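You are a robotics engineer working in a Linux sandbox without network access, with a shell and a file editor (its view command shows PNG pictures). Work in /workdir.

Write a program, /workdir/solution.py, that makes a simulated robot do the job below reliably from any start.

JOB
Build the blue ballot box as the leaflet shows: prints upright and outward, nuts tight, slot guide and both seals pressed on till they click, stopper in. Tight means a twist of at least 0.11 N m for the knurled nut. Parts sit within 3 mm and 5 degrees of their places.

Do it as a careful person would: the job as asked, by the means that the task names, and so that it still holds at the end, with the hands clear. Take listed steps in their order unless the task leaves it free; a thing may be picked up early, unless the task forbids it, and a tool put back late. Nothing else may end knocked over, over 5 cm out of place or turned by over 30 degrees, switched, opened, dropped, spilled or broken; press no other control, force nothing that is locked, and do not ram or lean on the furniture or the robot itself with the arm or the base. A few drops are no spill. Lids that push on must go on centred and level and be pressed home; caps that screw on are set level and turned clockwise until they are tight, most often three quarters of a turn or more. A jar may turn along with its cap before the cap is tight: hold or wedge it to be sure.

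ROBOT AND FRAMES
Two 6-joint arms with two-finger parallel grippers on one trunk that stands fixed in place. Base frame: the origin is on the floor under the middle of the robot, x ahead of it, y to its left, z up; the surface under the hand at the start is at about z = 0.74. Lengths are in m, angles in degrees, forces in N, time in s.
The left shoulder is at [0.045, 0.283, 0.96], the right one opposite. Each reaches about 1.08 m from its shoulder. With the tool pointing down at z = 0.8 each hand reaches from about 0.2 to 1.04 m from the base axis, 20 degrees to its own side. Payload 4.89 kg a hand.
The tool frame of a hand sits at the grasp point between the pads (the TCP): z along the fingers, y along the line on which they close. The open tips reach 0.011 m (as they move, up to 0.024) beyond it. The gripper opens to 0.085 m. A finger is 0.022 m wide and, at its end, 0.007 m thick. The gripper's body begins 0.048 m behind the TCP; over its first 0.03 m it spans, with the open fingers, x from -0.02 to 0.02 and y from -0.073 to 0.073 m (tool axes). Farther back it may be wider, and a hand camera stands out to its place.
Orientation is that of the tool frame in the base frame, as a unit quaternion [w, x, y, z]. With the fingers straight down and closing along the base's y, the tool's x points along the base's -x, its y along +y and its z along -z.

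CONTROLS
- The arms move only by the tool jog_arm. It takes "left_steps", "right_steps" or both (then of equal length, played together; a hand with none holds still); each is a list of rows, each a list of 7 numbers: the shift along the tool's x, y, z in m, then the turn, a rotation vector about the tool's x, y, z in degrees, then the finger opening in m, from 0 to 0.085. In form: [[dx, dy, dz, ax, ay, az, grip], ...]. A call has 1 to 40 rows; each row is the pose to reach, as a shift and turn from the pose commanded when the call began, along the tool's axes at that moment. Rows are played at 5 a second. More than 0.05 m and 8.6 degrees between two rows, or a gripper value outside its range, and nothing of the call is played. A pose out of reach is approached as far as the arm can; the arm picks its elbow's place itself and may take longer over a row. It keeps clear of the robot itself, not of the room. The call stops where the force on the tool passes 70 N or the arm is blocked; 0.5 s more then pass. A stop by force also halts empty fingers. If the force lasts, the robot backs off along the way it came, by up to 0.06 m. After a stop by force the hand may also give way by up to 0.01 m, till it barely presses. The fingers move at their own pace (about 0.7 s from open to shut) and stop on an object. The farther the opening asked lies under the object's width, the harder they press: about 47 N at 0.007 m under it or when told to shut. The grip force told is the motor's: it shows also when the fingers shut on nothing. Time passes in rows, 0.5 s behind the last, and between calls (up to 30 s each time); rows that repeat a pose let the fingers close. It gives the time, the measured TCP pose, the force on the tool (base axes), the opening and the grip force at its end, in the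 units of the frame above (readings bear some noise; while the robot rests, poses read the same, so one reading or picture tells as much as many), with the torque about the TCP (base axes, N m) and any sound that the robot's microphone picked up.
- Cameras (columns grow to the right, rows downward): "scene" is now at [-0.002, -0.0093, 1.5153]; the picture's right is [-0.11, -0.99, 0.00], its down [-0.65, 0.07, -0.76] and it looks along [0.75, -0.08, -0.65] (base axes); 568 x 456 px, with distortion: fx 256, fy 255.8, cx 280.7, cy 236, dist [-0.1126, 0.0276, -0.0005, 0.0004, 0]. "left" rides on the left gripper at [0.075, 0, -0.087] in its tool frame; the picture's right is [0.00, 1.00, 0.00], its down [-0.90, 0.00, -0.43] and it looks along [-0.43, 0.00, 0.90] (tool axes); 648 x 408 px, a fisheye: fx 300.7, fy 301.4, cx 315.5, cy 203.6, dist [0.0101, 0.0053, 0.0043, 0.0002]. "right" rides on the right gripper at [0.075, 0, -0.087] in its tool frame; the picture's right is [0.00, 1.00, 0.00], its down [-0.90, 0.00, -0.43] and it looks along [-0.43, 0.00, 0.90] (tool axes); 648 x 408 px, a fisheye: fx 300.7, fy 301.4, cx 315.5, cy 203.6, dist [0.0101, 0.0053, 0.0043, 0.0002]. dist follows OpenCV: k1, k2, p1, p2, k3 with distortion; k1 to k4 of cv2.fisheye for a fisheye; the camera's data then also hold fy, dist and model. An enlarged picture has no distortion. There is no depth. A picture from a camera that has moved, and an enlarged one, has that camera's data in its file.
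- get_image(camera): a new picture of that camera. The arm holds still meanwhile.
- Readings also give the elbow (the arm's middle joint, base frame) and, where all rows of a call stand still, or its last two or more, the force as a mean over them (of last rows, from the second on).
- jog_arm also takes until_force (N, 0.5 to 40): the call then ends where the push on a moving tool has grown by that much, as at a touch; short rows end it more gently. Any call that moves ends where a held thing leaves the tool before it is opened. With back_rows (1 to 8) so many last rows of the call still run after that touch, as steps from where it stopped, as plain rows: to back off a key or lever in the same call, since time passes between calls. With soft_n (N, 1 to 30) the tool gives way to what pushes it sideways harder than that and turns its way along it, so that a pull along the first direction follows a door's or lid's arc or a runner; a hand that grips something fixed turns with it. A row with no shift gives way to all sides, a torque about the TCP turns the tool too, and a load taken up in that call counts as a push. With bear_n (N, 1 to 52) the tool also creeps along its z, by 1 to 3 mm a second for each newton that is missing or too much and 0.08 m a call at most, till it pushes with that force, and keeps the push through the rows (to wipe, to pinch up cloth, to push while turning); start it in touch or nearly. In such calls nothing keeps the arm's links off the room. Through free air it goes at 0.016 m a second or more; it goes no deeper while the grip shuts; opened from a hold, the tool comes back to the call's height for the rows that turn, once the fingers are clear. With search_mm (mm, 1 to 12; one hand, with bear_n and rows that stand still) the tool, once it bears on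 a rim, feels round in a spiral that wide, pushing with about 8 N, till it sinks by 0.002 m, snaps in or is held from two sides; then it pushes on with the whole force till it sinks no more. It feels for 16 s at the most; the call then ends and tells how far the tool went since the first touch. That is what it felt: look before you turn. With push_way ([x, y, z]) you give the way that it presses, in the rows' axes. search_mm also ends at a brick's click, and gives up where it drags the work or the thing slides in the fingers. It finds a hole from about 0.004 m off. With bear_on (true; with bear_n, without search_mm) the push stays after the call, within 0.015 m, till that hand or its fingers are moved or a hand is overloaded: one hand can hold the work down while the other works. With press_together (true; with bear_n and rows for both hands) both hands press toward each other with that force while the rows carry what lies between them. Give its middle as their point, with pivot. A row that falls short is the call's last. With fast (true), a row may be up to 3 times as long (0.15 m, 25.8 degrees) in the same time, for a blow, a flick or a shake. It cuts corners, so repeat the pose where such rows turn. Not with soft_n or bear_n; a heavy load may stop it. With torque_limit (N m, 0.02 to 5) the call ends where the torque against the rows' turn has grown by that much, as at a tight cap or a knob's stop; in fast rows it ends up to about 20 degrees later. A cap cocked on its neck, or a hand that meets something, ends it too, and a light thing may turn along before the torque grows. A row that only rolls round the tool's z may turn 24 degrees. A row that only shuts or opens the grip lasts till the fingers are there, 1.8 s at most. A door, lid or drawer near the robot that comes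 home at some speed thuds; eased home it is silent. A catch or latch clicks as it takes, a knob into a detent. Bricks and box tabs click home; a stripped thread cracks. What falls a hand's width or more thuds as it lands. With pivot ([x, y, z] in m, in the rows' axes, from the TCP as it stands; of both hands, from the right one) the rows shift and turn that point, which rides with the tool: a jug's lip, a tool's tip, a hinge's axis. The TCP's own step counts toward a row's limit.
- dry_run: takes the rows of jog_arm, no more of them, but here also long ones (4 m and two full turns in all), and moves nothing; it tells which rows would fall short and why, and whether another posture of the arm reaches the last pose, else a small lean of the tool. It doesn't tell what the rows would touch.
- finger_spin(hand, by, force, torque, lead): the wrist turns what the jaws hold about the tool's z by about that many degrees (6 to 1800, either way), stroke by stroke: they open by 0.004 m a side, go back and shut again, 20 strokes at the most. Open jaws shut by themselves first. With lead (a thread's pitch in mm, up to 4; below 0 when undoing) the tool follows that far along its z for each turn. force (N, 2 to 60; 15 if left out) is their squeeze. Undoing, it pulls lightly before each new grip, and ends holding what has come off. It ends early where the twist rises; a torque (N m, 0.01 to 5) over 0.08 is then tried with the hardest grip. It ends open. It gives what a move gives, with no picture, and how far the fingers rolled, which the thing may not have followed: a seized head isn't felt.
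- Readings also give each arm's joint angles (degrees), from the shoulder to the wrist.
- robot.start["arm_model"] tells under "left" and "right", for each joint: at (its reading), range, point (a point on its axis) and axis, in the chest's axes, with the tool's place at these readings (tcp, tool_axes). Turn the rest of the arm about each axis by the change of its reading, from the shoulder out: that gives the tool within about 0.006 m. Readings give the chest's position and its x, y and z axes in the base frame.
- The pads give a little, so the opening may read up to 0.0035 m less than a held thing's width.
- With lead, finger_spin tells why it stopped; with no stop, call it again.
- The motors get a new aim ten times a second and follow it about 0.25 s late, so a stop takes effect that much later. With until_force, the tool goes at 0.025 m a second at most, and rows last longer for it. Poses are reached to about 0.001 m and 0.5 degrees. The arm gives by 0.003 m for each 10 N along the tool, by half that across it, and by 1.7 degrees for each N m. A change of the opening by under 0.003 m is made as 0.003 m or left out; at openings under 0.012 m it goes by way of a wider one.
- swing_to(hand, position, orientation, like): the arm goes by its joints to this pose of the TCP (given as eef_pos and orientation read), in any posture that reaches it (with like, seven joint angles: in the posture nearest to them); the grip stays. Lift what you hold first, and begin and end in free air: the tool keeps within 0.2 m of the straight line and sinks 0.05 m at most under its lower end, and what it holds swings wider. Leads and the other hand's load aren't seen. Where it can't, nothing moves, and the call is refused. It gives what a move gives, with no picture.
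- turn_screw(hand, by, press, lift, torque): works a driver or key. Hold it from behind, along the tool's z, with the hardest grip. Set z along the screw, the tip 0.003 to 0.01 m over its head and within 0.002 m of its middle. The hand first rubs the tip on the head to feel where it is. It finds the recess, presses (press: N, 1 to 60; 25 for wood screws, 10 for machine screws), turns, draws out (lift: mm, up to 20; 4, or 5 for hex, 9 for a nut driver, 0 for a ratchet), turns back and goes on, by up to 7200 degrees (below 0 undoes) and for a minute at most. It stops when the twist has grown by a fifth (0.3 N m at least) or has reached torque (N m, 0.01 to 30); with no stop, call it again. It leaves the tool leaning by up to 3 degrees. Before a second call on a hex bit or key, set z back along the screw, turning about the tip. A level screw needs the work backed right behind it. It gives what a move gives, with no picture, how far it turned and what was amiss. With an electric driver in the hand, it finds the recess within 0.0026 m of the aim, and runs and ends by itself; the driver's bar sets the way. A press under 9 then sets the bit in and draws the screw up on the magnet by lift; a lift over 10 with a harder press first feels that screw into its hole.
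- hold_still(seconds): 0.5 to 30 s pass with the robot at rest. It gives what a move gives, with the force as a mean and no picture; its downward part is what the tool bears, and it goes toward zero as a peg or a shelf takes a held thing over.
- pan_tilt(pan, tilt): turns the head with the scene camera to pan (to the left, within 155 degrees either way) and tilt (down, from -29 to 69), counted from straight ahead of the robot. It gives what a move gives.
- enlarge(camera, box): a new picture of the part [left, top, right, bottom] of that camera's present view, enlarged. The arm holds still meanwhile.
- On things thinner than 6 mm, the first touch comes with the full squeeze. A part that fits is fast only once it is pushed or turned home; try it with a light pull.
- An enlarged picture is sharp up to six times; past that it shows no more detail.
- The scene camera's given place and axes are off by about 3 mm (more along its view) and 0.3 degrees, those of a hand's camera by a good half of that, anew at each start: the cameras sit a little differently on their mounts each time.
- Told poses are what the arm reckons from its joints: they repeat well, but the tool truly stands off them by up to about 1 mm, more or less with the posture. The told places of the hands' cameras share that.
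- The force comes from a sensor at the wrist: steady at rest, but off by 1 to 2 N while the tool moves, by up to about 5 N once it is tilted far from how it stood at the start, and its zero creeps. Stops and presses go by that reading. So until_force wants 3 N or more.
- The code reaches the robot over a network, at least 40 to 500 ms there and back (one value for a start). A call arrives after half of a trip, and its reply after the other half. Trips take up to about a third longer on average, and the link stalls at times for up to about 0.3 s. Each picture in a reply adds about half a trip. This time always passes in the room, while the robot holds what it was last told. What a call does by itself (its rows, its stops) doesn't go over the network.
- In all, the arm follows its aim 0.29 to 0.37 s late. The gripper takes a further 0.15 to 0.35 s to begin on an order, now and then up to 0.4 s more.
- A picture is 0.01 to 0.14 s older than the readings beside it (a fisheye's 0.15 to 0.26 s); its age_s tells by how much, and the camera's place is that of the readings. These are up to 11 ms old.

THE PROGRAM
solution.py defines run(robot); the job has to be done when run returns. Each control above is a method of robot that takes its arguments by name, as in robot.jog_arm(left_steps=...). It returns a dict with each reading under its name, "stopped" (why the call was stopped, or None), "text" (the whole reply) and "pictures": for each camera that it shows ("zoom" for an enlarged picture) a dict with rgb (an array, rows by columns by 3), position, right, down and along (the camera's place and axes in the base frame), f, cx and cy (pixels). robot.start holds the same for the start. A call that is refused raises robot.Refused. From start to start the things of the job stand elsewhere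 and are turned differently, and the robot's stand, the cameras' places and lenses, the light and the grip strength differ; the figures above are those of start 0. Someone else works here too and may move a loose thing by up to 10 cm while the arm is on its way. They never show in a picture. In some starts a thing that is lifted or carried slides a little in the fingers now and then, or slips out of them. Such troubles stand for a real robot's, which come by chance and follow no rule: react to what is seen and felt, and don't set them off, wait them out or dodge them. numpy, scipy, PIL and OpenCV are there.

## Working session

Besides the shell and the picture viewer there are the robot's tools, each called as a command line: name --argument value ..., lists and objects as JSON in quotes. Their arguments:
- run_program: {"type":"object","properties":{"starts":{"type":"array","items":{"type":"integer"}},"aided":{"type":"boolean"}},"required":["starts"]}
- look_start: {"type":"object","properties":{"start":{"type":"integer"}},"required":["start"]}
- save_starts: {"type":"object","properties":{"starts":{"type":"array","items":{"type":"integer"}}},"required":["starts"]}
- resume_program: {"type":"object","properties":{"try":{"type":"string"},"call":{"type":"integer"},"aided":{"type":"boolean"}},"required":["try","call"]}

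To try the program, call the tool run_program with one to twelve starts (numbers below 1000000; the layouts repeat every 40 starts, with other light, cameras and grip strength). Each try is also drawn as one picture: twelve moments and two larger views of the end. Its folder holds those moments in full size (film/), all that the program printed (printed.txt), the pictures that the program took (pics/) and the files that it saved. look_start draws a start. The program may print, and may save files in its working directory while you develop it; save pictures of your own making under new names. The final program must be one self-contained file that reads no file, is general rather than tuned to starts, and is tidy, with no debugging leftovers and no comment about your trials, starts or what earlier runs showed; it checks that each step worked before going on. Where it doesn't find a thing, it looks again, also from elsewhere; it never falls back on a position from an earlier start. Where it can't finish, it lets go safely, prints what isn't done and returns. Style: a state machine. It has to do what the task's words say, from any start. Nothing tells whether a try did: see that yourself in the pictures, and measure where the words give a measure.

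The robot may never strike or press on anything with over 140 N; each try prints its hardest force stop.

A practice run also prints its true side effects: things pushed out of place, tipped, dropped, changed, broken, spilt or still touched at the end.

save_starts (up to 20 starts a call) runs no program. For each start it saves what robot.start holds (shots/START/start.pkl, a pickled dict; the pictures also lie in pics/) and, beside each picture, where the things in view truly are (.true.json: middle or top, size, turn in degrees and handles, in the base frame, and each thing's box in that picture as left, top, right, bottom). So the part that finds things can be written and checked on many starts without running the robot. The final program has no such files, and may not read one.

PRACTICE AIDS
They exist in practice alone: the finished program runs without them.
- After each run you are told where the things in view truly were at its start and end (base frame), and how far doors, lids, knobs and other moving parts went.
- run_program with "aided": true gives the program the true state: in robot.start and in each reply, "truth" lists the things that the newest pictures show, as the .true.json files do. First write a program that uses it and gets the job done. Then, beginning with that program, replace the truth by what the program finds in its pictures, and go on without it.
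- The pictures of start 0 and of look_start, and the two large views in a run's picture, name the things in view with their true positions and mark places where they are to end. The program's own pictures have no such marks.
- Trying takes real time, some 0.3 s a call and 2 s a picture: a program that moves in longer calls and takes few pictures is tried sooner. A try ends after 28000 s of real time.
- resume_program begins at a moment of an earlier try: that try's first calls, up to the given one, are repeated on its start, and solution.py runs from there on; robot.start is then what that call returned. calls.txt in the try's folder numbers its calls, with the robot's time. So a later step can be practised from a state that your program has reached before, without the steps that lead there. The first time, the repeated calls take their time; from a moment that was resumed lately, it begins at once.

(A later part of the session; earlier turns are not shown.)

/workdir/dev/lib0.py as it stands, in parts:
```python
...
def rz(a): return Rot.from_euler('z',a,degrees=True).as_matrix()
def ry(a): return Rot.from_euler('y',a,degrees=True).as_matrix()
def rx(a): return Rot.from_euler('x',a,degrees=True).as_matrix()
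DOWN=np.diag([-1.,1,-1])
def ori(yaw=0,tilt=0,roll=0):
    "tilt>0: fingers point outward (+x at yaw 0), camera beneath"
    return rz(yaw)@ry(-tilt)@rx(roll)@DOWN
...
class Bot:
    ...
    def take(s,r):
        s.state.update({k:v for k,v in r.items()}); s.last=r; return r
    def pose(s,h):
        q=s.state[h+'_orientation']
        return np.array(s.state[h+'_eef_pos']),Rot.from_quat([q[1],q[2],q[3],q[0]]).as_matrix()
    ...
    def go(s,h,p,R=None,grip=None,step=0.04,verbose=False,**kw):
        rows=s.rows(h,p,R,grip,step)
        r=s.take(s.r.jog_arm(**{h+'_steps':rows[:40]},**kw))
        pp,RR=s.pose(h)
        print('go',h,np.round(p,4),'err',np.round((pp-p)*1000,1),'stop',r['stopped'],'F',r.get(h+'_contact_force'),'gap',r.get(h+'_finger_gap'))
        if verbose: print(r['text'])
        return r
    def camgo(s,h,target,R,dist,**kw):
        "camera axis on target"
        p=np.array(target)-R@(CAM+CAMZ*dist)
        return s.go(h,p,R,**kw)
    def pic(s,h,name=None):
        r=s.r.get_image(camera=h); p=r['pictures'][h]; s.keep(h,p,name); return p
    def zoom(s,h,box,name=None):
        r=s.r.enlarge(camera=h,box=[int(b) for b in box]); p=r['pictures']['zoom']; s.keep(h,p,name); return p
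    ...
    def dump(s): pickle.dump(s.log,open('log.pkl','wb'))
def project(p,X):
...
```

run_program --starts '[0]'

```text
start 0: the program ran to its end; ended at 51 s after 36 calls; force stops 0; side effects: none; picture: runs/004_start0/film.png
truly, at the start (base frame, m): ballot box base middle [0.918, -0.116, 0.816], turned -83.0 degrees; corner post middle [0.698, 0.254, 0.805], turned -79.0 degrees; corner post middle [0.709, 0.199, 0.805], turned -79.0 degrees; corner post middle [0.719, 0.144, 0.805], turned -79.0 degrees; corner post middle [0.73, 0.089, 0.805], turned -79.0 degrees; window panel middle [0.865, 0.16, 0.803], turned -83.0 degrees; window panel middle [0.901, 0.164, 0.803], turned -83.0 degrees; printed panel middle [0.936, 0.169, 0.803], turned -83.0 degrees; printed panel middle [0.972, 0.173, 0.803], turned -83.0 degrees; ballot box top plate middle [0.972, -0.366, 0.76], turned 89.0 degrees; slot stopper middle [0.946, -0.51, 0.754], turned 1.0 degrees; slot guide middle [0.798, -0.396, 0.749], turned -167.0 degrees; knurled nut middle [0.768, -0.02, 0.747], turned -22.0 degrees; red seal middle [0.724, -0.271, 0.748], turned 46.0 degrees; knurled nut middle [0.838, -0.272, 0.747], turned 56.0 degrees; red seal middle [0.847, -0.533, 0.748], turned -142.0 degrees
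truly, at the end (base frame, m): ballot box base middle [0.918, -0.116, 0.816], turned -83.0 degrees; corner post middle [0.698, 0.254, 0.805], turned -79.0 degrees; corner post middle [0.709, 0.199, 0.805], turned -79.0 degrees; corner post middle [0.719, 0.144, 0.805], turned -79.0 degrees; corner post middle [0.73, 0.089, 0.805], turned -79.0 degrees; window panel middle [0.865, 0.16, 0.803], turned -83.0 degrees; window panel middle [0.901, 0.164, 0.803], turned -83.0 degrees; printed panel middle [0.936, 0.169, 0.803], turned -83.0 degrees; printed panel middle [0.972, 0.173, 0.803], turned -83.0 degrees; ballot box top plate middle [0.972, -0.366, 0.76], turned 89.0 degrees; slot stopper middle [0.946, -0.51, 0.754], turned 1.0 degrees; slot guide middle [0.798, -0.396, 0.749], turned -167.0 degrees; knurled nut middle [0.768, -0.02, 0.747], turned -22.0 degrees; red seal middle [0.724, -0.271, 0.748], turned 46.0 degrees; knurled nut middle [0.838, -0.272, 0.747], turned 56.0 degrees; red seal middle [0.847, -0.533, 0.748], turned -142.0 degrees
n', 'left_contact_force', 'left_wrist_torque', 'left_finger_gap', 'left_grasp_force', 'left_joint angles', 'left_elbow', 'right_eef_pos', 'right_orientation', 'right_contact_force', 'right_wrist_torque', 'right_finger_gap', 'right_grasp_force', 'right_joint angles', 'right_elbow', "right joints allow a turn about the tool's z of", 'chest position', 'chest axes', 'head pan, tilt', 'pictures']) dict_keys([])
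right hand would fall short: row 1 (row 1: joint 3 at its end (1 is at the shoulder); short by 0.097 m and 0.0 degrees; no clear posture reaches the last pose from here) dict_keys(['stopped', 'text', 'right hand would fall short', 'pictures'])
go right [ 0.787  -0.396   0.8436] err [ 0.  -0.2  0.4] stop None F [0.2, -0.4, 0.7] gap 0.0851
go right [ 0.7882 -0.4515  0.8255] err [-0.4  0.3  0.4] stop None F [2.1, -0.8, -1.1] gap 0.0851
go right [ 0.8356 -0.272   0.8255] err [ 0.5 -0.2 -0.1] stop None F [-0.1, -0.3, 0.5] gap 0.0851
go right [ 0.6817 -0.271   0.8342] err [-0.3 -0.2  1.4] stop None F [0.0, -0.9, -0.4] gap 0.0851
go right [ 0.8  -0.45  0.92] err [ 1.   0.4 -0.2] stop None F [0.0, -0.2, -0.1] gap 0.0851
go right [ 0.9238 -0.449   0.8479] err [1.1 0.6 0.5] stop None F [-1.4, -0.1, 0.9] gap 0.0851
go right [ 0.8965 -0.51    0.8351] err [-0.4 -0.4 -0. ] stop None F [0.2, -1.1, -0.2] gap 0.0851
go right [ 0.8985 -0.366   0.9104] err [-0.4  0.7  0.5] stop None F [0.0, -0.4, -0.3] gap 0.0851
go right [ 0.8  -0.35  1.  ] err [ 0.2 -0.3 -0.5] stop None F [0.8, -0.4, 0.1] gap 0.0851
go right [ 0.8217 -0.1511  0.9761] err [-0.9 -1.2  0.3] stop None F [0.3, -0.7, 0.0] gap 0.0851
go right [ 0.72 -0.25  1.  ] err [0.6 0.9 0.3] stop None F [0.1, -1.0, -0.1] gap 0.0851
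go right [ 0.828  -0.2194  0.9405] err [-0.2  0.3 -0.2] stop None F [0.1, -2.2, 0.0] gap 0.0851
go right [ 0.72 -0.25  1.05] err [-0.2 -0.4 -0.3] stop None F [0.0, -1.1, -1.0] gap 0.0851
go right [ 0.88 -0.15  1.05] err [-0.8  0.5 -1.4] stop None F [-0.3, -2.4, -0.2] gap 0.0851
go right [ 0.65 -0.35  1.  ] err [ 0.5 -0.4 -1. ] stop None F [0.3, 0.2, 0.4] gap 0.0851
go left [0.7335 0.199  0.9218] err [-0.4  0.7  0.2] stop None F [0.1, 0.0, -0.5] gap 0.0851
go left [0.7 0.2 1. ] err [ 0.  -0.4  0.3] stop None F [0.1, -0.1, 0.0] gap 0.0851
go left [0.8476 0.1778 0.9554] err [-0.   0.1 -0.7] stop None F [0.5, 0.2, 0.2] gap 0.0851
go left [0.8 0.3 1. ] err [0.1 0.2 0.5] stop None F [0.3, 0.0, -0.2] gap 0.0851
go left [0.9062 0.2778 0.9343] err [ 0.  -1.  -0.3] stop None F [-1.1, 0.6, 0.6] gap 0.0851
```

```bash
cd /workdir; head -40 runs/004_start0/printed.txt; ls runs/004_start0 runs/004_start0/pics; cat runs/004_start0/calls.txt | head -8; cat > dev/mont.py <<'EOF'
import sys,cv2,numpy as np
def mont(files,out,cols=2,size=648,label=True):
    ims=[]
    for f in files:
        im=cv2.imread(f) if isinstance(f,str) else f
        k=size/max(im.shape[:2]); im=cv2.resize(im,None,fx=k,fy=k,interpolation=cv2.INTER_AREA if k<1 else cv2.INTER_CUBIC)
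        if label and isinstance(f,str): cv2.putText(im,f.split('/')[-1],(3,14),0,0.5,(0,255,0),1)
        ims.append(im)
    H=max(i.shape[0] for i in ims); W=max(i.shape[1] for i in ims)
    ims=[cv2.copyMakeBorder(i,0,H-i.shape[0],0,W-i.shape[1],0) for i in ims]
    while len(ims)%cols: ims.append(ims[0]*0)
    cv2.imwrite(out,np.vstack([np.hstack(ims[i:i+cols]) for i in range(0,len(ims),cols)]))
if __name__=='__main__':
    mont(sys.argv[4:],sys.argv[1],int(sys.argv[2]),int(sys.argv[3]))
EOF
f=($(ls runs/004_start0/pics/*_zoom.png)); python3 dev/mont.py tmp/a.png 3 648 ${f[@]:0:6}; python3 dev/mont.py tmp/b.png 3 648 ${f[@]:6:3} ${f[@]:10:3}; cp ${f[9]} tmp/c.png
```

```text
go right [ 0.66 -0.34  1.  ] err [-0.4 -0.4 -0.6] stop None F [0.1, -0.2, -0.1] gap 0.0851
clock: 1.0
left_eef_pos: [0.6768, 0.2166, 1.0065]
left_orientation: [-0.001, 0.0, 1.0, 0.0]
left_contact_force: [0.0, 0.3, -0.2]
left_wrist_torque: [-0.03, 0.0, -0.02]
left_finger_gap: 0.0851
left_grasp_force: 0.0
left_joint angles: [6.3, 21.9, 0.0, 83.8, 105.6, 90.0, 6.4]
left_elbow: [0.217, 0.3959, 1.354]
right_eef_pos: [0.6596, -0.3404, 0.9994]
right_orientation: [0.0, -0.001, 1.0, 0.0]
right_contact_force: [0.1, -0.2, -0.1]
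right_wrist_torque: [0.0, -0.01, 0.01]
right_finger_gap: 0.0851
right_grasp_force: 0.0
right_joint angles: [-5.2, 16.3, 0.0, 92.6, 108.8, 90.0, -5.3]
right_elbow: [0.1789, -0.424, 1.3681]
right joints allow a turn about the tool's z of: [180.0, -170.0]
chest position: [0.0001, -0.0001, 0.96]
chest axes: [[1.0, 0.0, 0.0], [0.0, 1.0, 0.0], [0.0, 0.0, 1.0]]
head pan, tilt: [-6.3, 40.7]
dict_keys(['stopped', 'text', 'clock', 'left_eef_pos', 'left_orientation', 'left_contact_force', 'left_wrist_torque', 'left_finger_gap', 'left_grasp_force', 'left_joint angles', 'left_elbow', 'right_eef_pos', 'right_orientation', 'right_contact_force', 'right_wrist_torque', 'right_finger_gap', 'right_grasp_force', 'right_joint angles', 'right_elbow', "right joints allow a turn about the tool's z of", 'chest position', 'chest axes', 'head pan, tilt', 'pictures']) dict_keys([])
right hand would fall short: row 1 (row 1: joint 3 at its end (1 is at the shoulder); short by 0.097 m and 0.0 degrees; no clear posture reaches the last pose from here) dict_keys(['stopped', 'text', 'right hand would fall short', 'pictures'])
go right [ 0.787  -0.396   0.8436] err [ 0.  -0.2  0.4] stop None F [0.2, -0.4, 0.7] gap 0.0851
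go right [ 0.7882 -0.4515  0.8255] err [-0.4  0.3  0.4] stop None F [2.1, -0.8, -1.1] gap 0.0851
go right [ 0.8356 -0.272   0.8255] err [ 0.5 -0.2 -0.1] stop None F [-0.1, -0.3, 0.5] gap 0.0851
go right [ 0.6817 -0.271   0.8342] err [-0.3 -0.2  1.4] stop None F [0.0, -0.9, -0.4] gap 0.0851
go right [ 0.8  -0.45  0.92] err [ 1.   0.4 -0.2] stop None F [0.0, -0.2, -0.1] gap 0.0851
go right [ 0.9238 -0.449   0.8479] err [1.1 0.6 0.5] stop None F [-1.4, -0.1, 0.9] gap 0.0851
go right [ 0.8965 -0.51    0.8351] err [-0.4 -0.4 -0. ] stop None F [0.2, -1.1, -0.2] gap 0.0851
go right [ 0.8985 -0.366   0.9104] err [-0.4  0.7  0.5] stop None F [0.0, -0.4, -0.3] gap 0.0851
go right [ 0.8  -0.35  1.  ] err [ 0.2 -0.3 -0.5] stop None F [0.8, -0.4, 0.1] gap 0.0851
go right [ 0.8217 -0.1511  0.9761] err [-0.9 -1.2  0.3] stop None F [0.3, -0.7, 0.0] gap 0.0851
go right [ 0.72 -0.25  1.  ] err [0.6 0.9 0.3] stop None F [0.1, -1.0, -0.1] gap 0.0851
go right [ 0.828  -0.2194  0.9405] err [-0.2  0.3 -0.2] stop None F [0.1, -2.2, 0.0] gap 0.0851
go right [ 0.72 -0.25  1.05] err [-0.2 -0.4 -0.3] stop None F [0.0, -1.1, -1.0] gap 0.0851
go right [ 0.88 -0.15  1.05] err [-0.8  0.5 -1.4] stop None F [-0.3, -2.4, -0.2] gap 0.0851
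go right [ 0.65 -0.35  1.  ] err [ 0.5 -0.4 -1. ] stop None F [0.3, 0.2, 0.4] gap 0.0851
go left [0.7335 0.199  0.9218] err [-0.4  0.7  0.2] stop None F [0.1, 0.0, -0.5] gap 0.0851
runs/004_start0:
calls.txt
film
film.png
log.pkl
pics
printed.txt
solution.py

runs/004_start0/pics:
000_left.json
000_left.png
000_right.json
000_right.png
000_scene.json
000_scene.png
004_zoom.json
004_zoom.png
007_zoom.json
007_zoom.png
009_zoom.json
009_zoom.png
012_zoom.json
012_zoom.png
016_zoom.json
016_zoom.png
018_zoom.json
018_zoom.png
021_zoom.json
021_zoom.png
025_zoom.json
025_zoom.png
028_zoom.json
028_zoom.png
032_right.json
032_right.png
033_zoom.json
033_zoom.png
037_zoom.json
037_zoom.png
041_zoom.json
041_zoom.png
044_zoom.json
044_zoom.png
1 1.0 s jog_arm
2 1.2 s dry_run
3 3.4 s jog_arm
4 3.6 s enlarge
5 6.8 s jog_arm
6 7.0 s enlarge
7 10.2 s jog_arm
8 10.5 s enlarge
```

View /workdir/tmp/a.png

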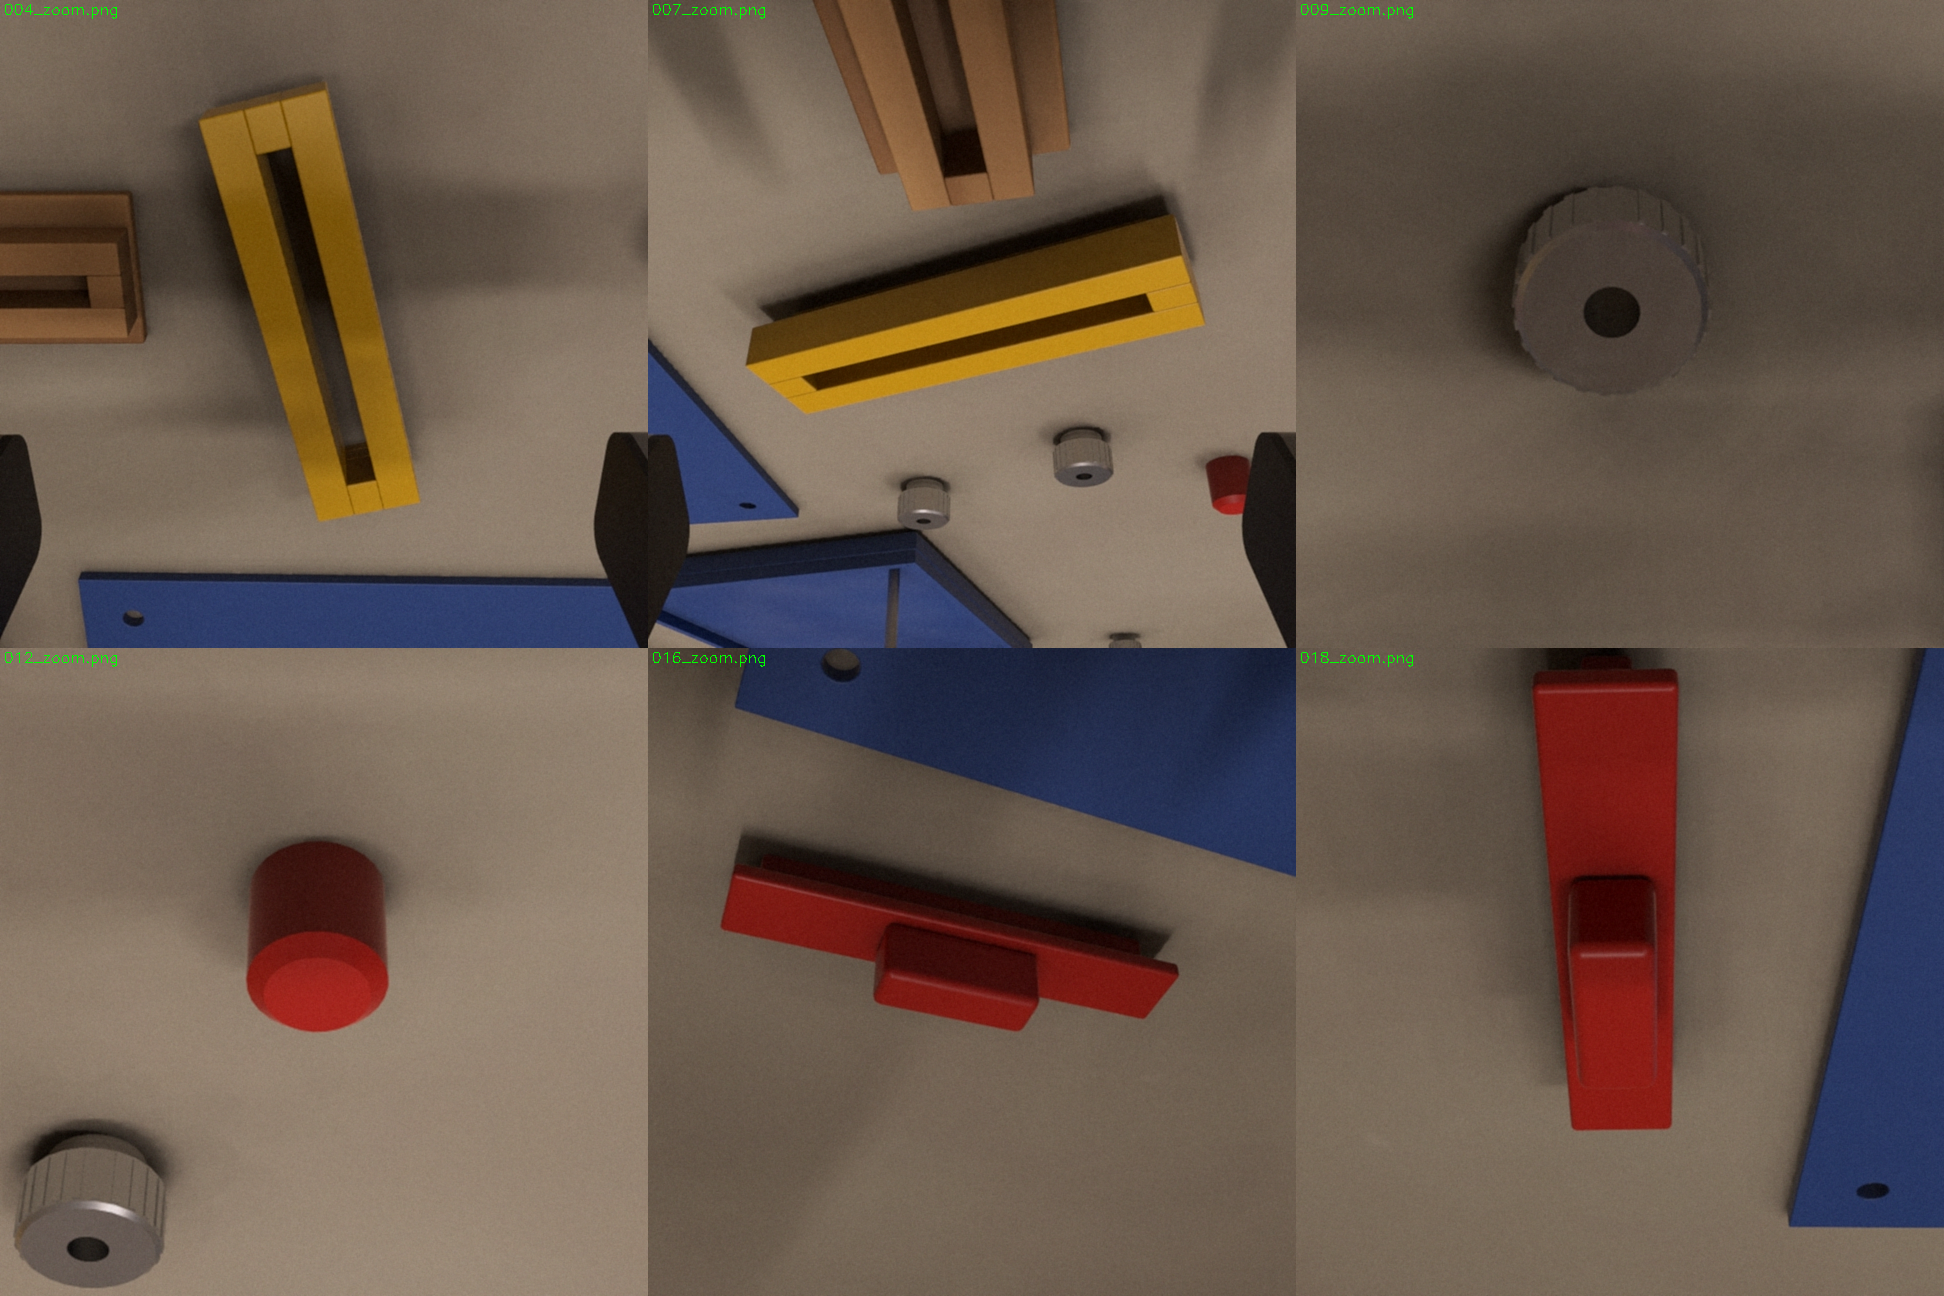

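View /workdir/tmp/b.png

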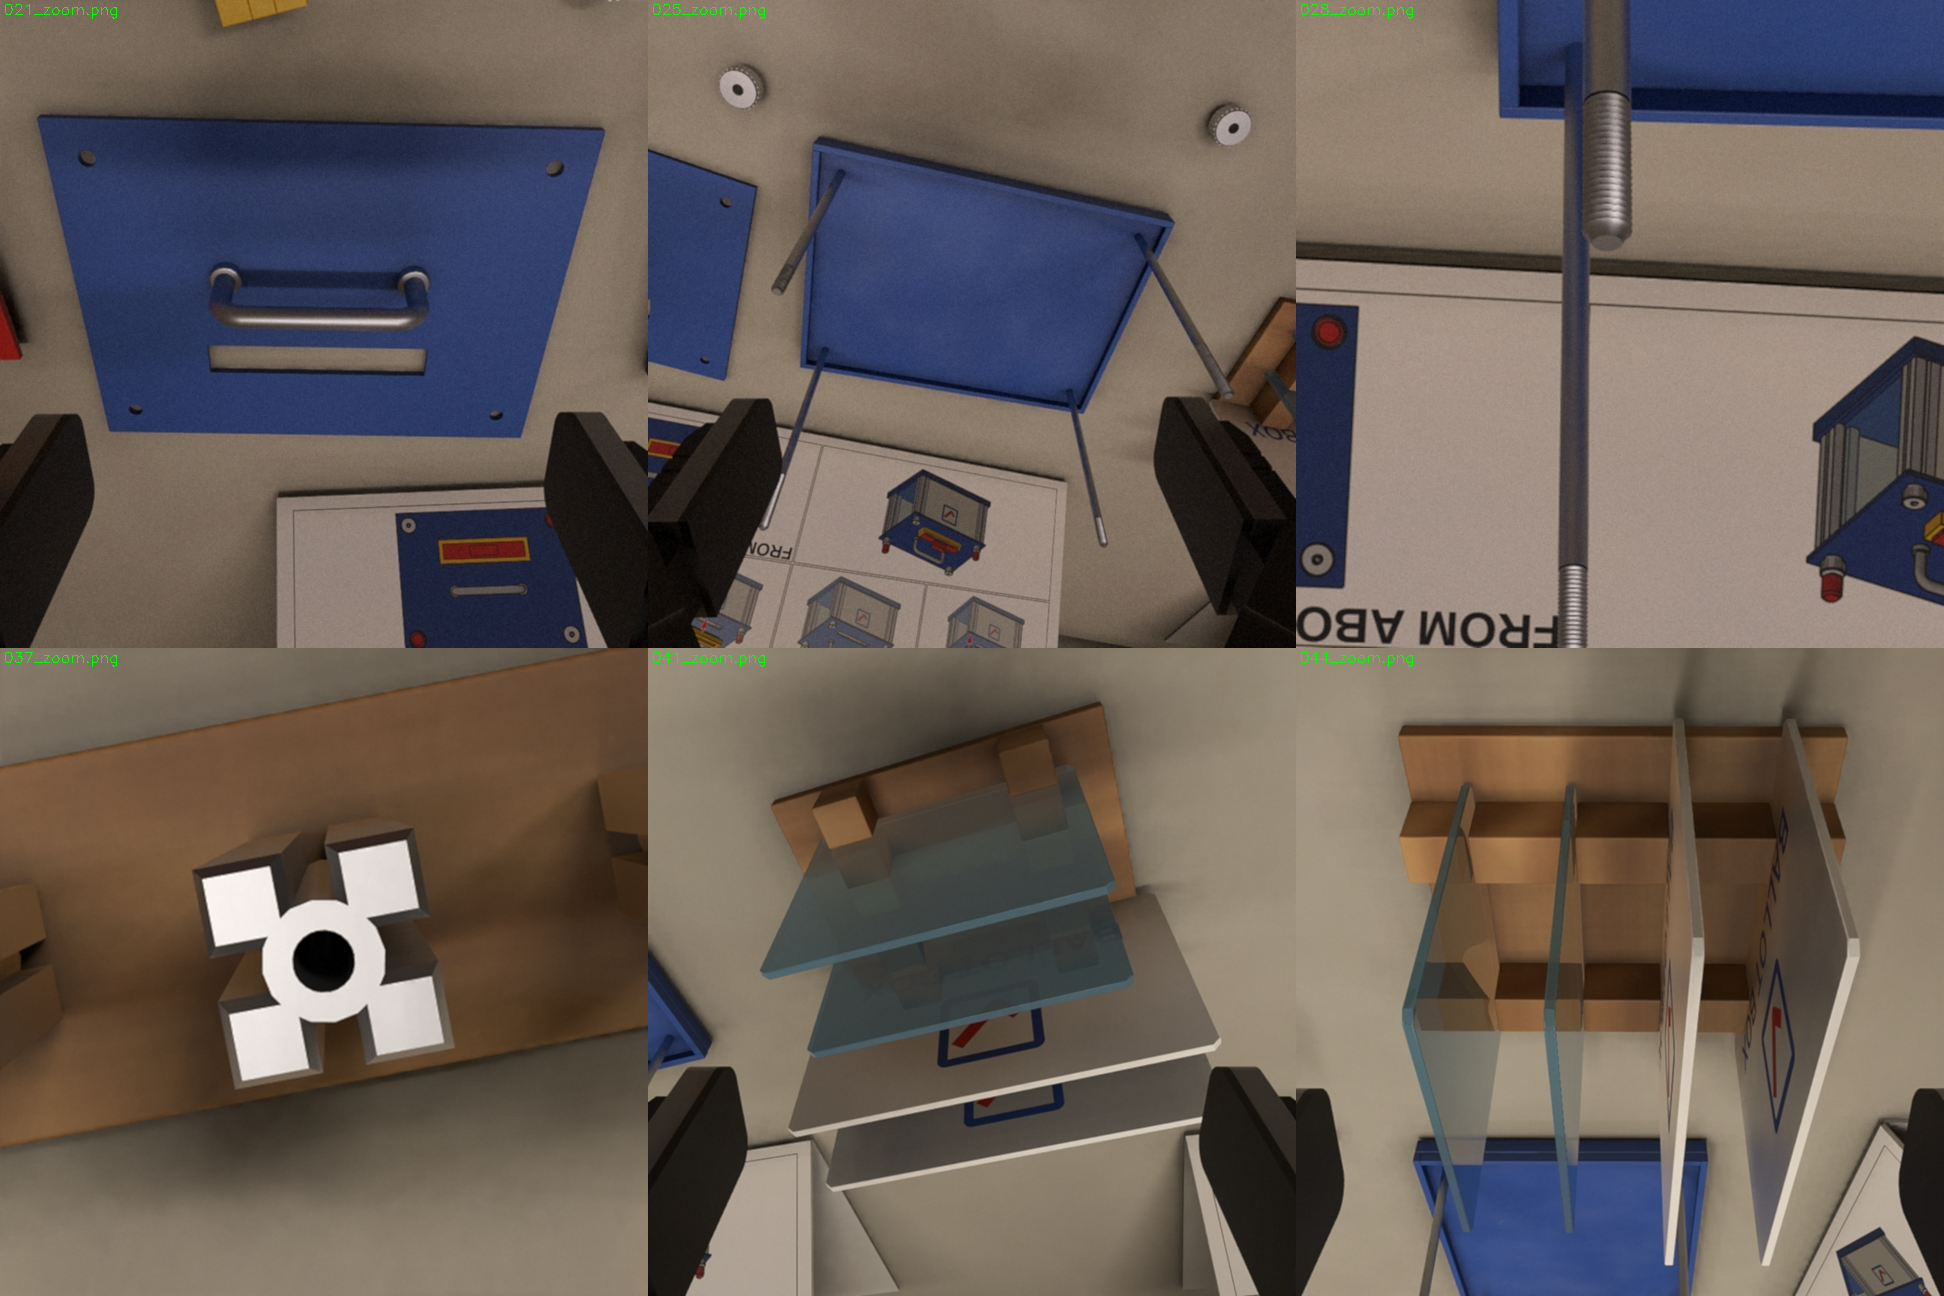

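View /workdir/tmp/c.png

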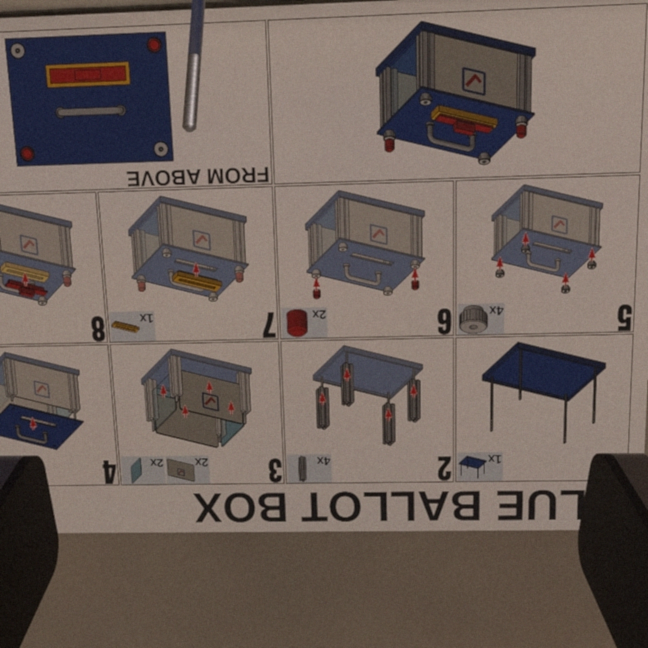

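```bash
cd /workdir; python3 - <<'EOF'
import pickle,numpy as np
from scipy.spatial.transform import Rotation as Rot
np.set_printoptions(precision=4,suppress=True,linewidth=200)
for s in range(0,40,4):
    d=pickle.load(open(f'shots/{s}/start.pkl','rb'))
    for h in('left','right'):
        q=d[h+'_orientation']; R=Rot.from_quat([q[1],q[2],q[3],q[0]]).as_matrix(); p=d['pictures'][h]
        print(s,h,R.T@(p['position']-d[h+'_eef_pos']),R.T@p['along'],R.T@p['right'],p['f'],p['fy'],p['cx'],p['cy'],p['rgb'].shape,p['dist'])
    p=d['pictures']['scene']; print('   scene',p['position'],p['f'],d['head pan, tilt'])
d=pickle.load(open(f'shots/0/start.pkl','rb'))
for h in('left','right'):
    m=d['arm_model'][h]; P=np.array(m['point']); A=np.array(m['axis']); n=A[1]
    pl=lambda v: v-n*(v@n)
    print(h,np.linalg.norm(pl(P[3]-P[1])),np.linalg.norm(pl(P[4]-P[3])),(P[5]-P[0])@n,(P[6]-P[5])@A[5],(np.array(m['tcp'])-P[5])@np.array(m['tool_axes'][2]), np.linalg.norm(pl(P[1]-P[0])),np.linalg.norm(pl(P[5]-P[4])))
L=pickle.load(open('runs/004_start0/log.pkl','rb'))
for p in L:
    t,R=p['tcp']; print(p['name'],p['hand'],R.T@(p['position']-t),R.T@p['along'],p['f'],p['cx'],p['cy'],p['rgb'].shape)
EOF
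```

```text
0 left [ 0.0757 -0.0003 -0.0857] [-0.4318 -0.0011  0.9019] [-0.0005  1.      0.001 ] 300.7 301.4 315.5 203.6 (408, 648, 3) [0.0101 0.0053 0.0043 0.0002]
0 right [ 0.0741 -0.0007 -0.0878] [-0.4313 -0.0018  0.9022] [-0.002   1.      0.0011] 300.7 301.4 315.5 203.6 (408, 648, 3) [0.0101 0.0053 0.0043 0.0002]
   scene [-0.002  -0.0093  1.5153] 256.0 [-6.3, 40.7]
4 left [ 0.0754 -0.0002 -0.0858] [-0.4302  0.      0.9027] [-0.0009  1.     -0.0005] 300.7 301.4 315.5 203.6 (408, 648, 3) [0.0101 0.0053 0.0043 0.0002]
4 right [ 0.0738 -0.0007 -0.0884] [-0.4289 -0.0001  0.9034] [-0.0017  1.     -0.0007] 300.7 301.4 315.5 203.6 (408, 648, 3) [0.0101 0.0053 0.0043 0.0002]
   scene [-0.0047 -0.0173  1.5122] 341.3 [-12.1, 42.8]
8 left [ 0.0757 -0.0005 -0.0859] [-0.4307  0.0006  0.9025] [ 0.0004  1.     -0.0004] 300.7 301.4 315.5 203.6 (408, 648, 3) [0.0101 0.0053 0.0043 0.0002]
8 right [ 0.074  -0.0008 -0.0879] [-0.4297  0.0011  0.903 ] [ 0.0007  1.     -0.0009] 300.7 301.4 315.5 203.6 (408, 648, 3) [0.0101 0.0053 0.0043 0.0002]
   scene [-0.0074 -0.0225  1.5099] 257.9 [-16.0, 44.4]
12 left [ 0.0756 -0.0005 -0.0861] [-0.4298 -0.0013  0.903 ] [0.0002 1.     0.0016] 300.7 301.4 315.5 203.6 (408, 648, 3) [0.0101 0.0053 0.0043 0.0002]
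12 right [ 0.074 -0.001 -0.088] [-0.4292 -0.0002  0.9033] [0.0011 1.     0.0007] 300.7 301.4 315.5 203.6 (408, 648, 3) [0.0101 0.0053 0.0043 0.0002]
   scene [-0.005 -0.015  1.511] 284.8 [-10.5, 43.7]
16 left [ 0.0753 -0.0004 -0.086 ] [-0.4308  0.0007  0.9024] [ 0.0012  1.     -0.0002] 300.7 301.4 315.5 203.6 (408, 648, 3) [0.0101 0.0053 0.0043 0.0002]
16 right [ 0.0738 -0.0008 -0.0878] [-0.4297  0.002   0.903 ] [ 0.0008  1.     -0.0019] 300.7 301.4 315.5 203.6 (408, 648, 3) [0.0101 0.0053 0.0043 0.0002]
   scene [-0.0081 -0.0227  1.5088] 252.5 [-16.3, 45.2]
20 left [ 0.0753 -0.0001 -0.0863] [-0.43   -0.0001  0.9029] [-0.0008  1.     -0.0003] 300.7 301.4 315.5 203.6 (408, 648, 3) [0.0101 0.0053 0.0043 0.0002]
20 right [ 0.0739 -0.0007 -0.0879] [-0.4312  0.0011  0.9022] [-0.0008  1.     -0.0016] 300.7 301.4 315.5 203.6 (408, 648, 3) [0.0101 0.0053 0.0043 0.0002]
   scene [-0.0066 -0.0122  1.5073] 274.9 [-8.8, 46.2]
24 left [ 0.0754 -0.0006 -0.0859] [-0.429   0.0002  0.9033] [ 0.0005  1.     -0.0001] 300.7 301.4 315.5 203.6 (408, 648, 3) [0.0101 0.0053 0.0043 0.0002]
24 right [ 0.074  -0.0008 -0.0883] [-0.4298 -0.0002  0.903 ] [-0.0002  1.      0.    ] 300.7 301.4 315.5 203.6 (408, 648, 3) [0.0101 0.0053 0.0043 0.0002]
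   scene [-0.0018 -0.0074  1.5152] 291.6 [-5.0, 40.7]
28 left [ 0.0757 -0.     -0.0858] [-0.4299 -0.0009  0.9029] [0.0001 1.     0.001 ] 300.7 301.4 315.5 203.6 (408, 648, 3) [0.0101 0.0053 0.0043 0.0002]
28 right [ 0.0746 -0.0005 -0.0878] [-0.43   -0.0011  0.9029] [-0.0008  1.      0.0008] 300.7 301.4 315.5 203.6 (408, 648, 3) [0.0101 0.0053 0.0043 0.0002]
   scene [-0.0074 -0.0371  1.5207] 258.6 [-25.3, 37.1]
32 left [ 0.0755 -0.0001 -0.0858] [-0.4317 -0.0002  0.902 ] [-0.0014  1.     -0.0005] 300.7 301.4 315.5 203.6 (408, 648, 3) [0.0101 0.0053 0.0043 0.0002]
32 right [ 0.0738 -0.0009 -0.0879] [-0.4316  0.0008  0.9021] [ 0.0005  1.     -0.0006] 300.7 301.4 315.5 203.6 (408, 648, 3) [0.0101 0.0053 0.0043 0.0002]
   scene [-0.0052 -0.0226  1.5141] 276.1 [-15.6, 41.5]
36 left [ 0.0755 -0.0002 -0.0858] [-0.4305  0.0008  0.9026] [-0.0004  1.     -0.0012] 300.7 301.4 315.5 203.6 (408, 648, 3) [0.0101 0.0053 0.0043 0.0002]
36 right [ 0.074  -0.0008 -0.0881] [-0.4293  0.0001  0.9032] [0. 1. 0.] 300.7 301.4 315.5 203.6 (408, 648, 3) [0.0101 0.0053 0.0043 0.0002]
   scene [-0.0035 -0.0144  1.5136] 290.3 [-9.9, 41.8]
left 0.4249814890476909 0.392028595188427 -0.13396184999999997 0.09995958000000008 0.24205700000000002 3.9754051864859385e-05 1.816764394891702e-05
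right 0.42504367719781827 0.39197413067877096 0.13393888 -0.10005058000000001 0.24211797999999998 7.450111358519151e-06 2.1495317715297325e-05
guide right [ 0.0746 -0.0008 -0.0879] [-0.4329 -0.0019  0.9015] 808.0 325.5 322.6 (648, 648, 3)
guide right [ 0.0738 -0.0007 -0.0881] [-0.4289 -0.0009  0.9034] 808.0 325.5 322.6 (648, 648, 3)
nut right [ 0.0739 -0.0014 -0.0882] [-0.431  -0.0006  0.9024] 1766.6 326.6 321.1 (648, 648, 3)
seal right [ 0.0739 -0.0008 -0.0883] [-0.4297  0.0001  0.903 ] 1766.6 326.6 321.1 (648, 648, 3)
stopper right [ 0.0742 -0.0011 -0.0879] [-0.4325  0.0023  0.9017] 1019.3 325.9 322.2 (648, 648, 3)
stopper right [ 0.0742 -0.0005 -0.0879] [-0.4319 -0.0022  0.9019] 1343.0 326.3 322.0 (648, 648, 3)
top right [ 0.074  -0.001  -0.0883] [-0.4303 -0.0022  0.9026] 657.5 325.3 322.7 (648, 648, 3)
base right [ 0.0736 -0.0008 -0.0881] [-0.4293 -0.0025  0.9032] 543.2 325.1 322.9 (648, 648, 3)
rod right [ 0.0741 -0.001  -0.0878] [-0.4323 -0.003   0.9018] 1766.6 326.6 321.1 (648, 648, 3)
leaflet right [ 0.0745 -0.0006 -0.0874] [-0.4335 -0.0015  0.9011] 300.7 315.5 203.6 (408, 648, 3)
leaflet right [ 0.0746 -0.0006 -0.0873] [-0.434  -0.0011  0.9009] 760.2 325.5 350.3 (648, 648, 3)
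post left [ 0.0757 -0.0001 -0.0858] [-0.4321 -0.0022  0.9018] 1766.6 326.6 321.1 (648, 648, 3)
rack left [ 0.0755 -0.0004 -0.0858] [-0.4299 -0.001   0.9028] 657.5 325.3 322.7 (648, 648, 3)
rack left [ 0.0759 -0.0008 -0.0852] [-0.4332  0.0018  0.9012] 808.0 325.5 322.6 (648, 648, 3)
```

```bash
cd /workdir; cat > dev/kin.py <<'EOF'
import numpy as np, json
from lib0 import *
def stretch(h,p,R):
    sy=0.42 if h=='left' else -0.42
    z=R[:,2]; W=np.array(p)-0.242*z-np.array([0.06,sy,0.96])
    d=np.hypot(W[0],W[1]); a=np.arctan2(W[1],W[0])+np.sign(sy)*np.arcsin(0.134/d)
    r=np.array([np.cos(a),np.sin(a),0]); zr,zz=z@r,z[2]; n=np.hypot(zr,zz)
    a6=np.array([-zz,zr])/n
    w=np.array([W@r,W[2]])-0.1*a6
    return np.linalg.norm(w)
def things(s):
    th={}
    for c in ['scene','left','right']:
        for t in json.load(open(f'/workdir/shots/{s}/pics/000_{c}.true.json'))['things']:
            th.setdefault((t['name'],tuple(t['centre'])),t)
    return list(th.values())
if __name__=='__main__':
  for s in range(40):
    T=things(s); out=[]
    for t in [t for t in T if t['name']=='printed panel']:
        yaw=t['yaw']; c=np.array(t['centre']); u=rz(yaw)@[1,0,0]
        row=[]
        for off,tilt,roll in[(0,0,0),(0.025,0,0),(0.06,0,0),(0.06,30,0),(0.06,45,0),(0.07,60,0),(0.06,0,4),(0.06,30,4)]:
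            p=c-off*u; p[2]=0.857+0.03
            R=rz(yaw)@rx(roll)@ry(-tilt)@DOWN
            row.append(int(1000*(stretch('left',p,R)-0.817)))
        out.append(row)
    t=[t for t in T if 'top' in t['name']][0]; p=np.array(t['handles'][0])+[0,0,0.015]
    b=T[0]
    print(s,out,'top',int(1000*(stretch('right',p,DOWN)-0.817)),t['yaw'])
EOF
cd dev; python3 kin.py
```

```text
0 [[1, -7, -19, -58, -72, -82, -36, -73], [35, 26, 14, -23, -36, -45, -2, -38]] top -24 89.0
1 [[21, 12, 0, -35, -48, -57, -16, -51], [54, 46, 35, 0, -13, -21, 17, -15]] top 9 -75.0
2 [[11, 1, -10, -51, -65, -75, -27, -66], [43, 34, 22, -15, -30, -39, 5, -30]] top 75 -99.0
3 [[-37, -46, -58, -94, -106, -113, -75, -109], [-4, -13, -24, -58, -70, -77, -41, -73]] top -93 -90.0
4 [[-63, -63, -62, -46, -33, -10, -80, -63], [-28, -27, -26, -11, 0, 22, -44, -28]] top -1 112.0
5 [[-15, -34, -59, -148, -181, -204, -71, -159], [7, -10, -34, -121, -153, -175, -47, -132]] top -57 91.0
6 [[-22, -38, -61, -139, -169, -191, -75, -151], [4, -11, -33, -108, -137, -158, -47, -120]] top -43 -165.0
7 [[-50, -63, -80, -139, -161, -179, -96, -153], [-20, -32, -49, -105, -126, -143, -65, -119]] top -28 1.0
8 [[-19, -28, -39, -75, -88, -95, -56, -90], [13, 5, -5, -40, -52, -58, -22, -55]] top -37 -96.0
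9 [[-66, -74, -85, -116, -126, -129, -102, -131], [-33, -40, -50, -80, -90, -93, -68, -96]] top -37 -102.0
10 [[-3, -8, -15, -33, -37, -34, -33, -49], [32, 26, 20, 2, -1, 1, 2, -13]] top -112 93.0
11 [[3, 3, 5, 19, 30, 52, -12, 2], [38, 39, 40, 53, 64, 85, 22, 37]] top -36 98.0
12 [[-49, -67, -93, -184, -218, -241, -106, -194], [-25, -43, -68, -156, -189, -212, -81, -167]] top -37 -106.0
13 [[40, 24, 2, -75, -104, -125, -12, -87], [67, 51, 30, -44, -72, -93, 15, -56]] top -30 -96.0
14 [[-37, -56, -83, -179, -214, -238, -95, -189], [-14, -33, -59, -152, -186, -209, -72, -162]] top -85 -96.0
15 [[-19, -28, -40, -76, -89, -97, -57, -92], [13, 4, -6, -41, -53, -61, -23, -56]] top -89 -92.0
16 [[-24, -42, -67, -158, -192, -214, -80, -168], [0, -18, -43, -131, -163, -185, -56, -141]] top -3 113.0
17 [[-33, -43, -54, -93, -107, -115, -72, -108], [0, -9, -21, -58, -71, -79, -38, -73]] top -70 -87.0
18 [[-37, -46, -58, -94, -106, -113, -75, -109], [-4, -13, -24, -58, -71, -77, -41, -74]] top -29 -85.0
19 [[-41, -58, -82, -165, -196, -219, -95, -176], [-15, -32, -55, -135, -165, -187, -69, -146]] top -109 -93.0
20 [[-2, -10, -20, -52, -63, -68, -38, -68], [31, 23, 13, -17, -27, -32, -3, -32]] top -75 -78.0
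21 [[-32, -42, -55, -96, -111, -121, -72, -111], [-1, -10, -22, -62, -76, -86, -39, -77]] top -92 -102.0
22 [[-49, -59, -72, -115, -131, -141, -89, -130], [-16, -26, -39, -80, -95, -105, -56, -95]] top -55 -96.0
23 [[-19, -29, -43, -90, -108, -121, -60, -105], [13, 2, -10, -55, -72, -85, -27, -70]] top -9 -152.0
24 [[-13, -23, -37, -80, -97, -108, -53, -95], [18, 9, -3, -45, -61, -72, -20, -60]] top -101 -90.0
25 [[25, 6, -19, -113, -147, -169, -31, -122], [48, 29, 3, -86, -119, -141, -8, -96]] top -1 -16.0
26 [[9, -1, -16, -65, -83, -97, -33, -79], [41, 30, 16, -30, -47, -61, 0, -44]] top -2 -87.0
27 [[-29, -28, -25, -6, 7, 31, -43, -23], [6, 7, 9, 27, 40, 64, -8, 11]] top 25 18.0
28 [[-18, -37, -64, -162, -197, -220, -76, -171], [3, -15, -42, -136, -171, -193, -54, -146]] top 10 -4.0
29 [[-33, -30, -26, 0, 18, 46, -44, -15], [2, 5, 9, 35, 52, 79, -8, 18]] top -73 -87.0
30 [[-48, -54, -61, -78, -81, -76, -78, -94], [-14, -19, -26, -43, -46, -42, -44, -59]] top -57 -98.0
31 [[-8, -24, -46, -122, -151, -173, -60, -134], [18, 2, -18, -91, -119, -140, -32, -104]] top -80 -86.0
32 [[34, 24, 9, -37, -55, -69, -6, -52], [65, 55, 41, -4, -21, -34, 25, -18]] top 0 -86.0
33 [[41, 33, 22, -12, -25, -33, 5, -28], [75, 66, 56, 22, 10, 2, 39, 7]] top -5 -89.0
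34 [[-20, -35, -57, -131, -160, -181, -71, -143], [7, -7, -28, -100, -127, -148, -43, -112]] top -121 90.0
35 [[-52, -56, -60, -68, -66, -55, -78, -84], [-16, -20, -24, -31, -30, -20, -42, -48]] top -136 91.0
36 [[-16, -24, -35, -70, -83, -89, -53, -86], [17, 8, -1, -35, -47, -53, -19, -50]] top -80 -87.0
37 [[-35, -38, -42, -48, -47, -35, -60, -65], [0, -3, -7, -13, -11, -1, -25, -30]] top -64 -81.0
38 [[-58, -76, -101, -190, -223, -246, -114, -200], [-34, -52, -76, -161, -193, -216, -89, -172]] top -69 -86.0
39 [[-48, -45, -40, -12, 5, 34, -58, -29], [-11, -9, -4, 21, 39, 67, -22, 5]] top -133 93.0
```

```bash
cd /workdir; cat > dev/e2.py <<'EOF'
def run(robot):
    b=Bot(robot)
    def look(h,target,R,dist,half,name):
        b.camgo(h,target,R,dist)
        b.zoom(h,[315-half,204-half,315+half,204+half],name)
    P=np.array([0.68,-0.42,0.95])
    for i in range(3): b.go('right',P,ori(0))
    for d in(0.0005,0.0003,0.001,-0.002):
        p,R=b.pose('right'); b.go('right',p+[d,d,d],R)
    # finger pictures
    for g in(0.085,0.06,0.04,0.022,0.012,0.003):
        b.go('right',P,ori(0),grip=g); b.take(robot.hold_still(seconds=1))
        print(b.state['right_finger_gap'])
        b.zoom('right',[165,108,465,408],f'fing{g}')
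    # look at right gripper from left camera
    b.go('left',[0.6,0.2,1.1],ori(-45,30))
    b.go('left',[0.62,0.0,1.1],ori(-90,64.5))
    P=np.array([0.62,-0.3,0.98])
    for g in(0.085,0.022,0.012):
      for yaw in(0,90):
        b.go('right',P,ori(yaw),grip=g); b.take(robot.hold_still(seconds=1))
        print(b.state['right_finger_gap'])
        b.zoom('left',[315-110,204-110,315+110,204+110],f'grip{g}_{yaw}'); b.log[-1]['other']=b.pose('right')
    b.go('right',[0.65,-0.4,1.0],ori(0),grip=0.085)
    b.go('left',[0.6,0.2,1.1],ori(-45,30))
    # lift a post
    b.go('left',[0.698,0.254,0.92],ori(11),grip=0.05)
    b.go('left',[0.698,0.254,0.855],ori(11),step=0.02)
    b.go('left',[0.698,0.254,0.855],ori(11),grip=0.0,verbose=True)
    b.go('left',[0.698,0.254,0.92],ori(11),step=0.01)
    b.take(robot.hold_still(seconds=1)); print(b.last['text'])
    b.zoom('left',[315-110,204-110,315+110,204+110],'postheld')
    b.go('left',[0.65,0.254,1.0],ori(11))
    b.zoom('left',[315-110,204-110,315+110,204+110],'postheld')
    b.go('left',[0.62,0.1,1.05],ori(-90,45))
    b.go('right',[0.62,-0.2,0.93],ori(90,75))
    b.pic('right','under')
    c=project(b.log[-1],b.pose('left')[0]+0.1*b.pose('left')[1][:,2])[0]
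    b.zoom('right',[c[0]-54,c[1]-54,c[0]+54,c[1]+54],'under'); b.log[-1]['other']=b.pose('left')
    b.dump()
EOF
cat dev/lib0.py dev/e2.py > solution.py
```

```text
(no output)
```

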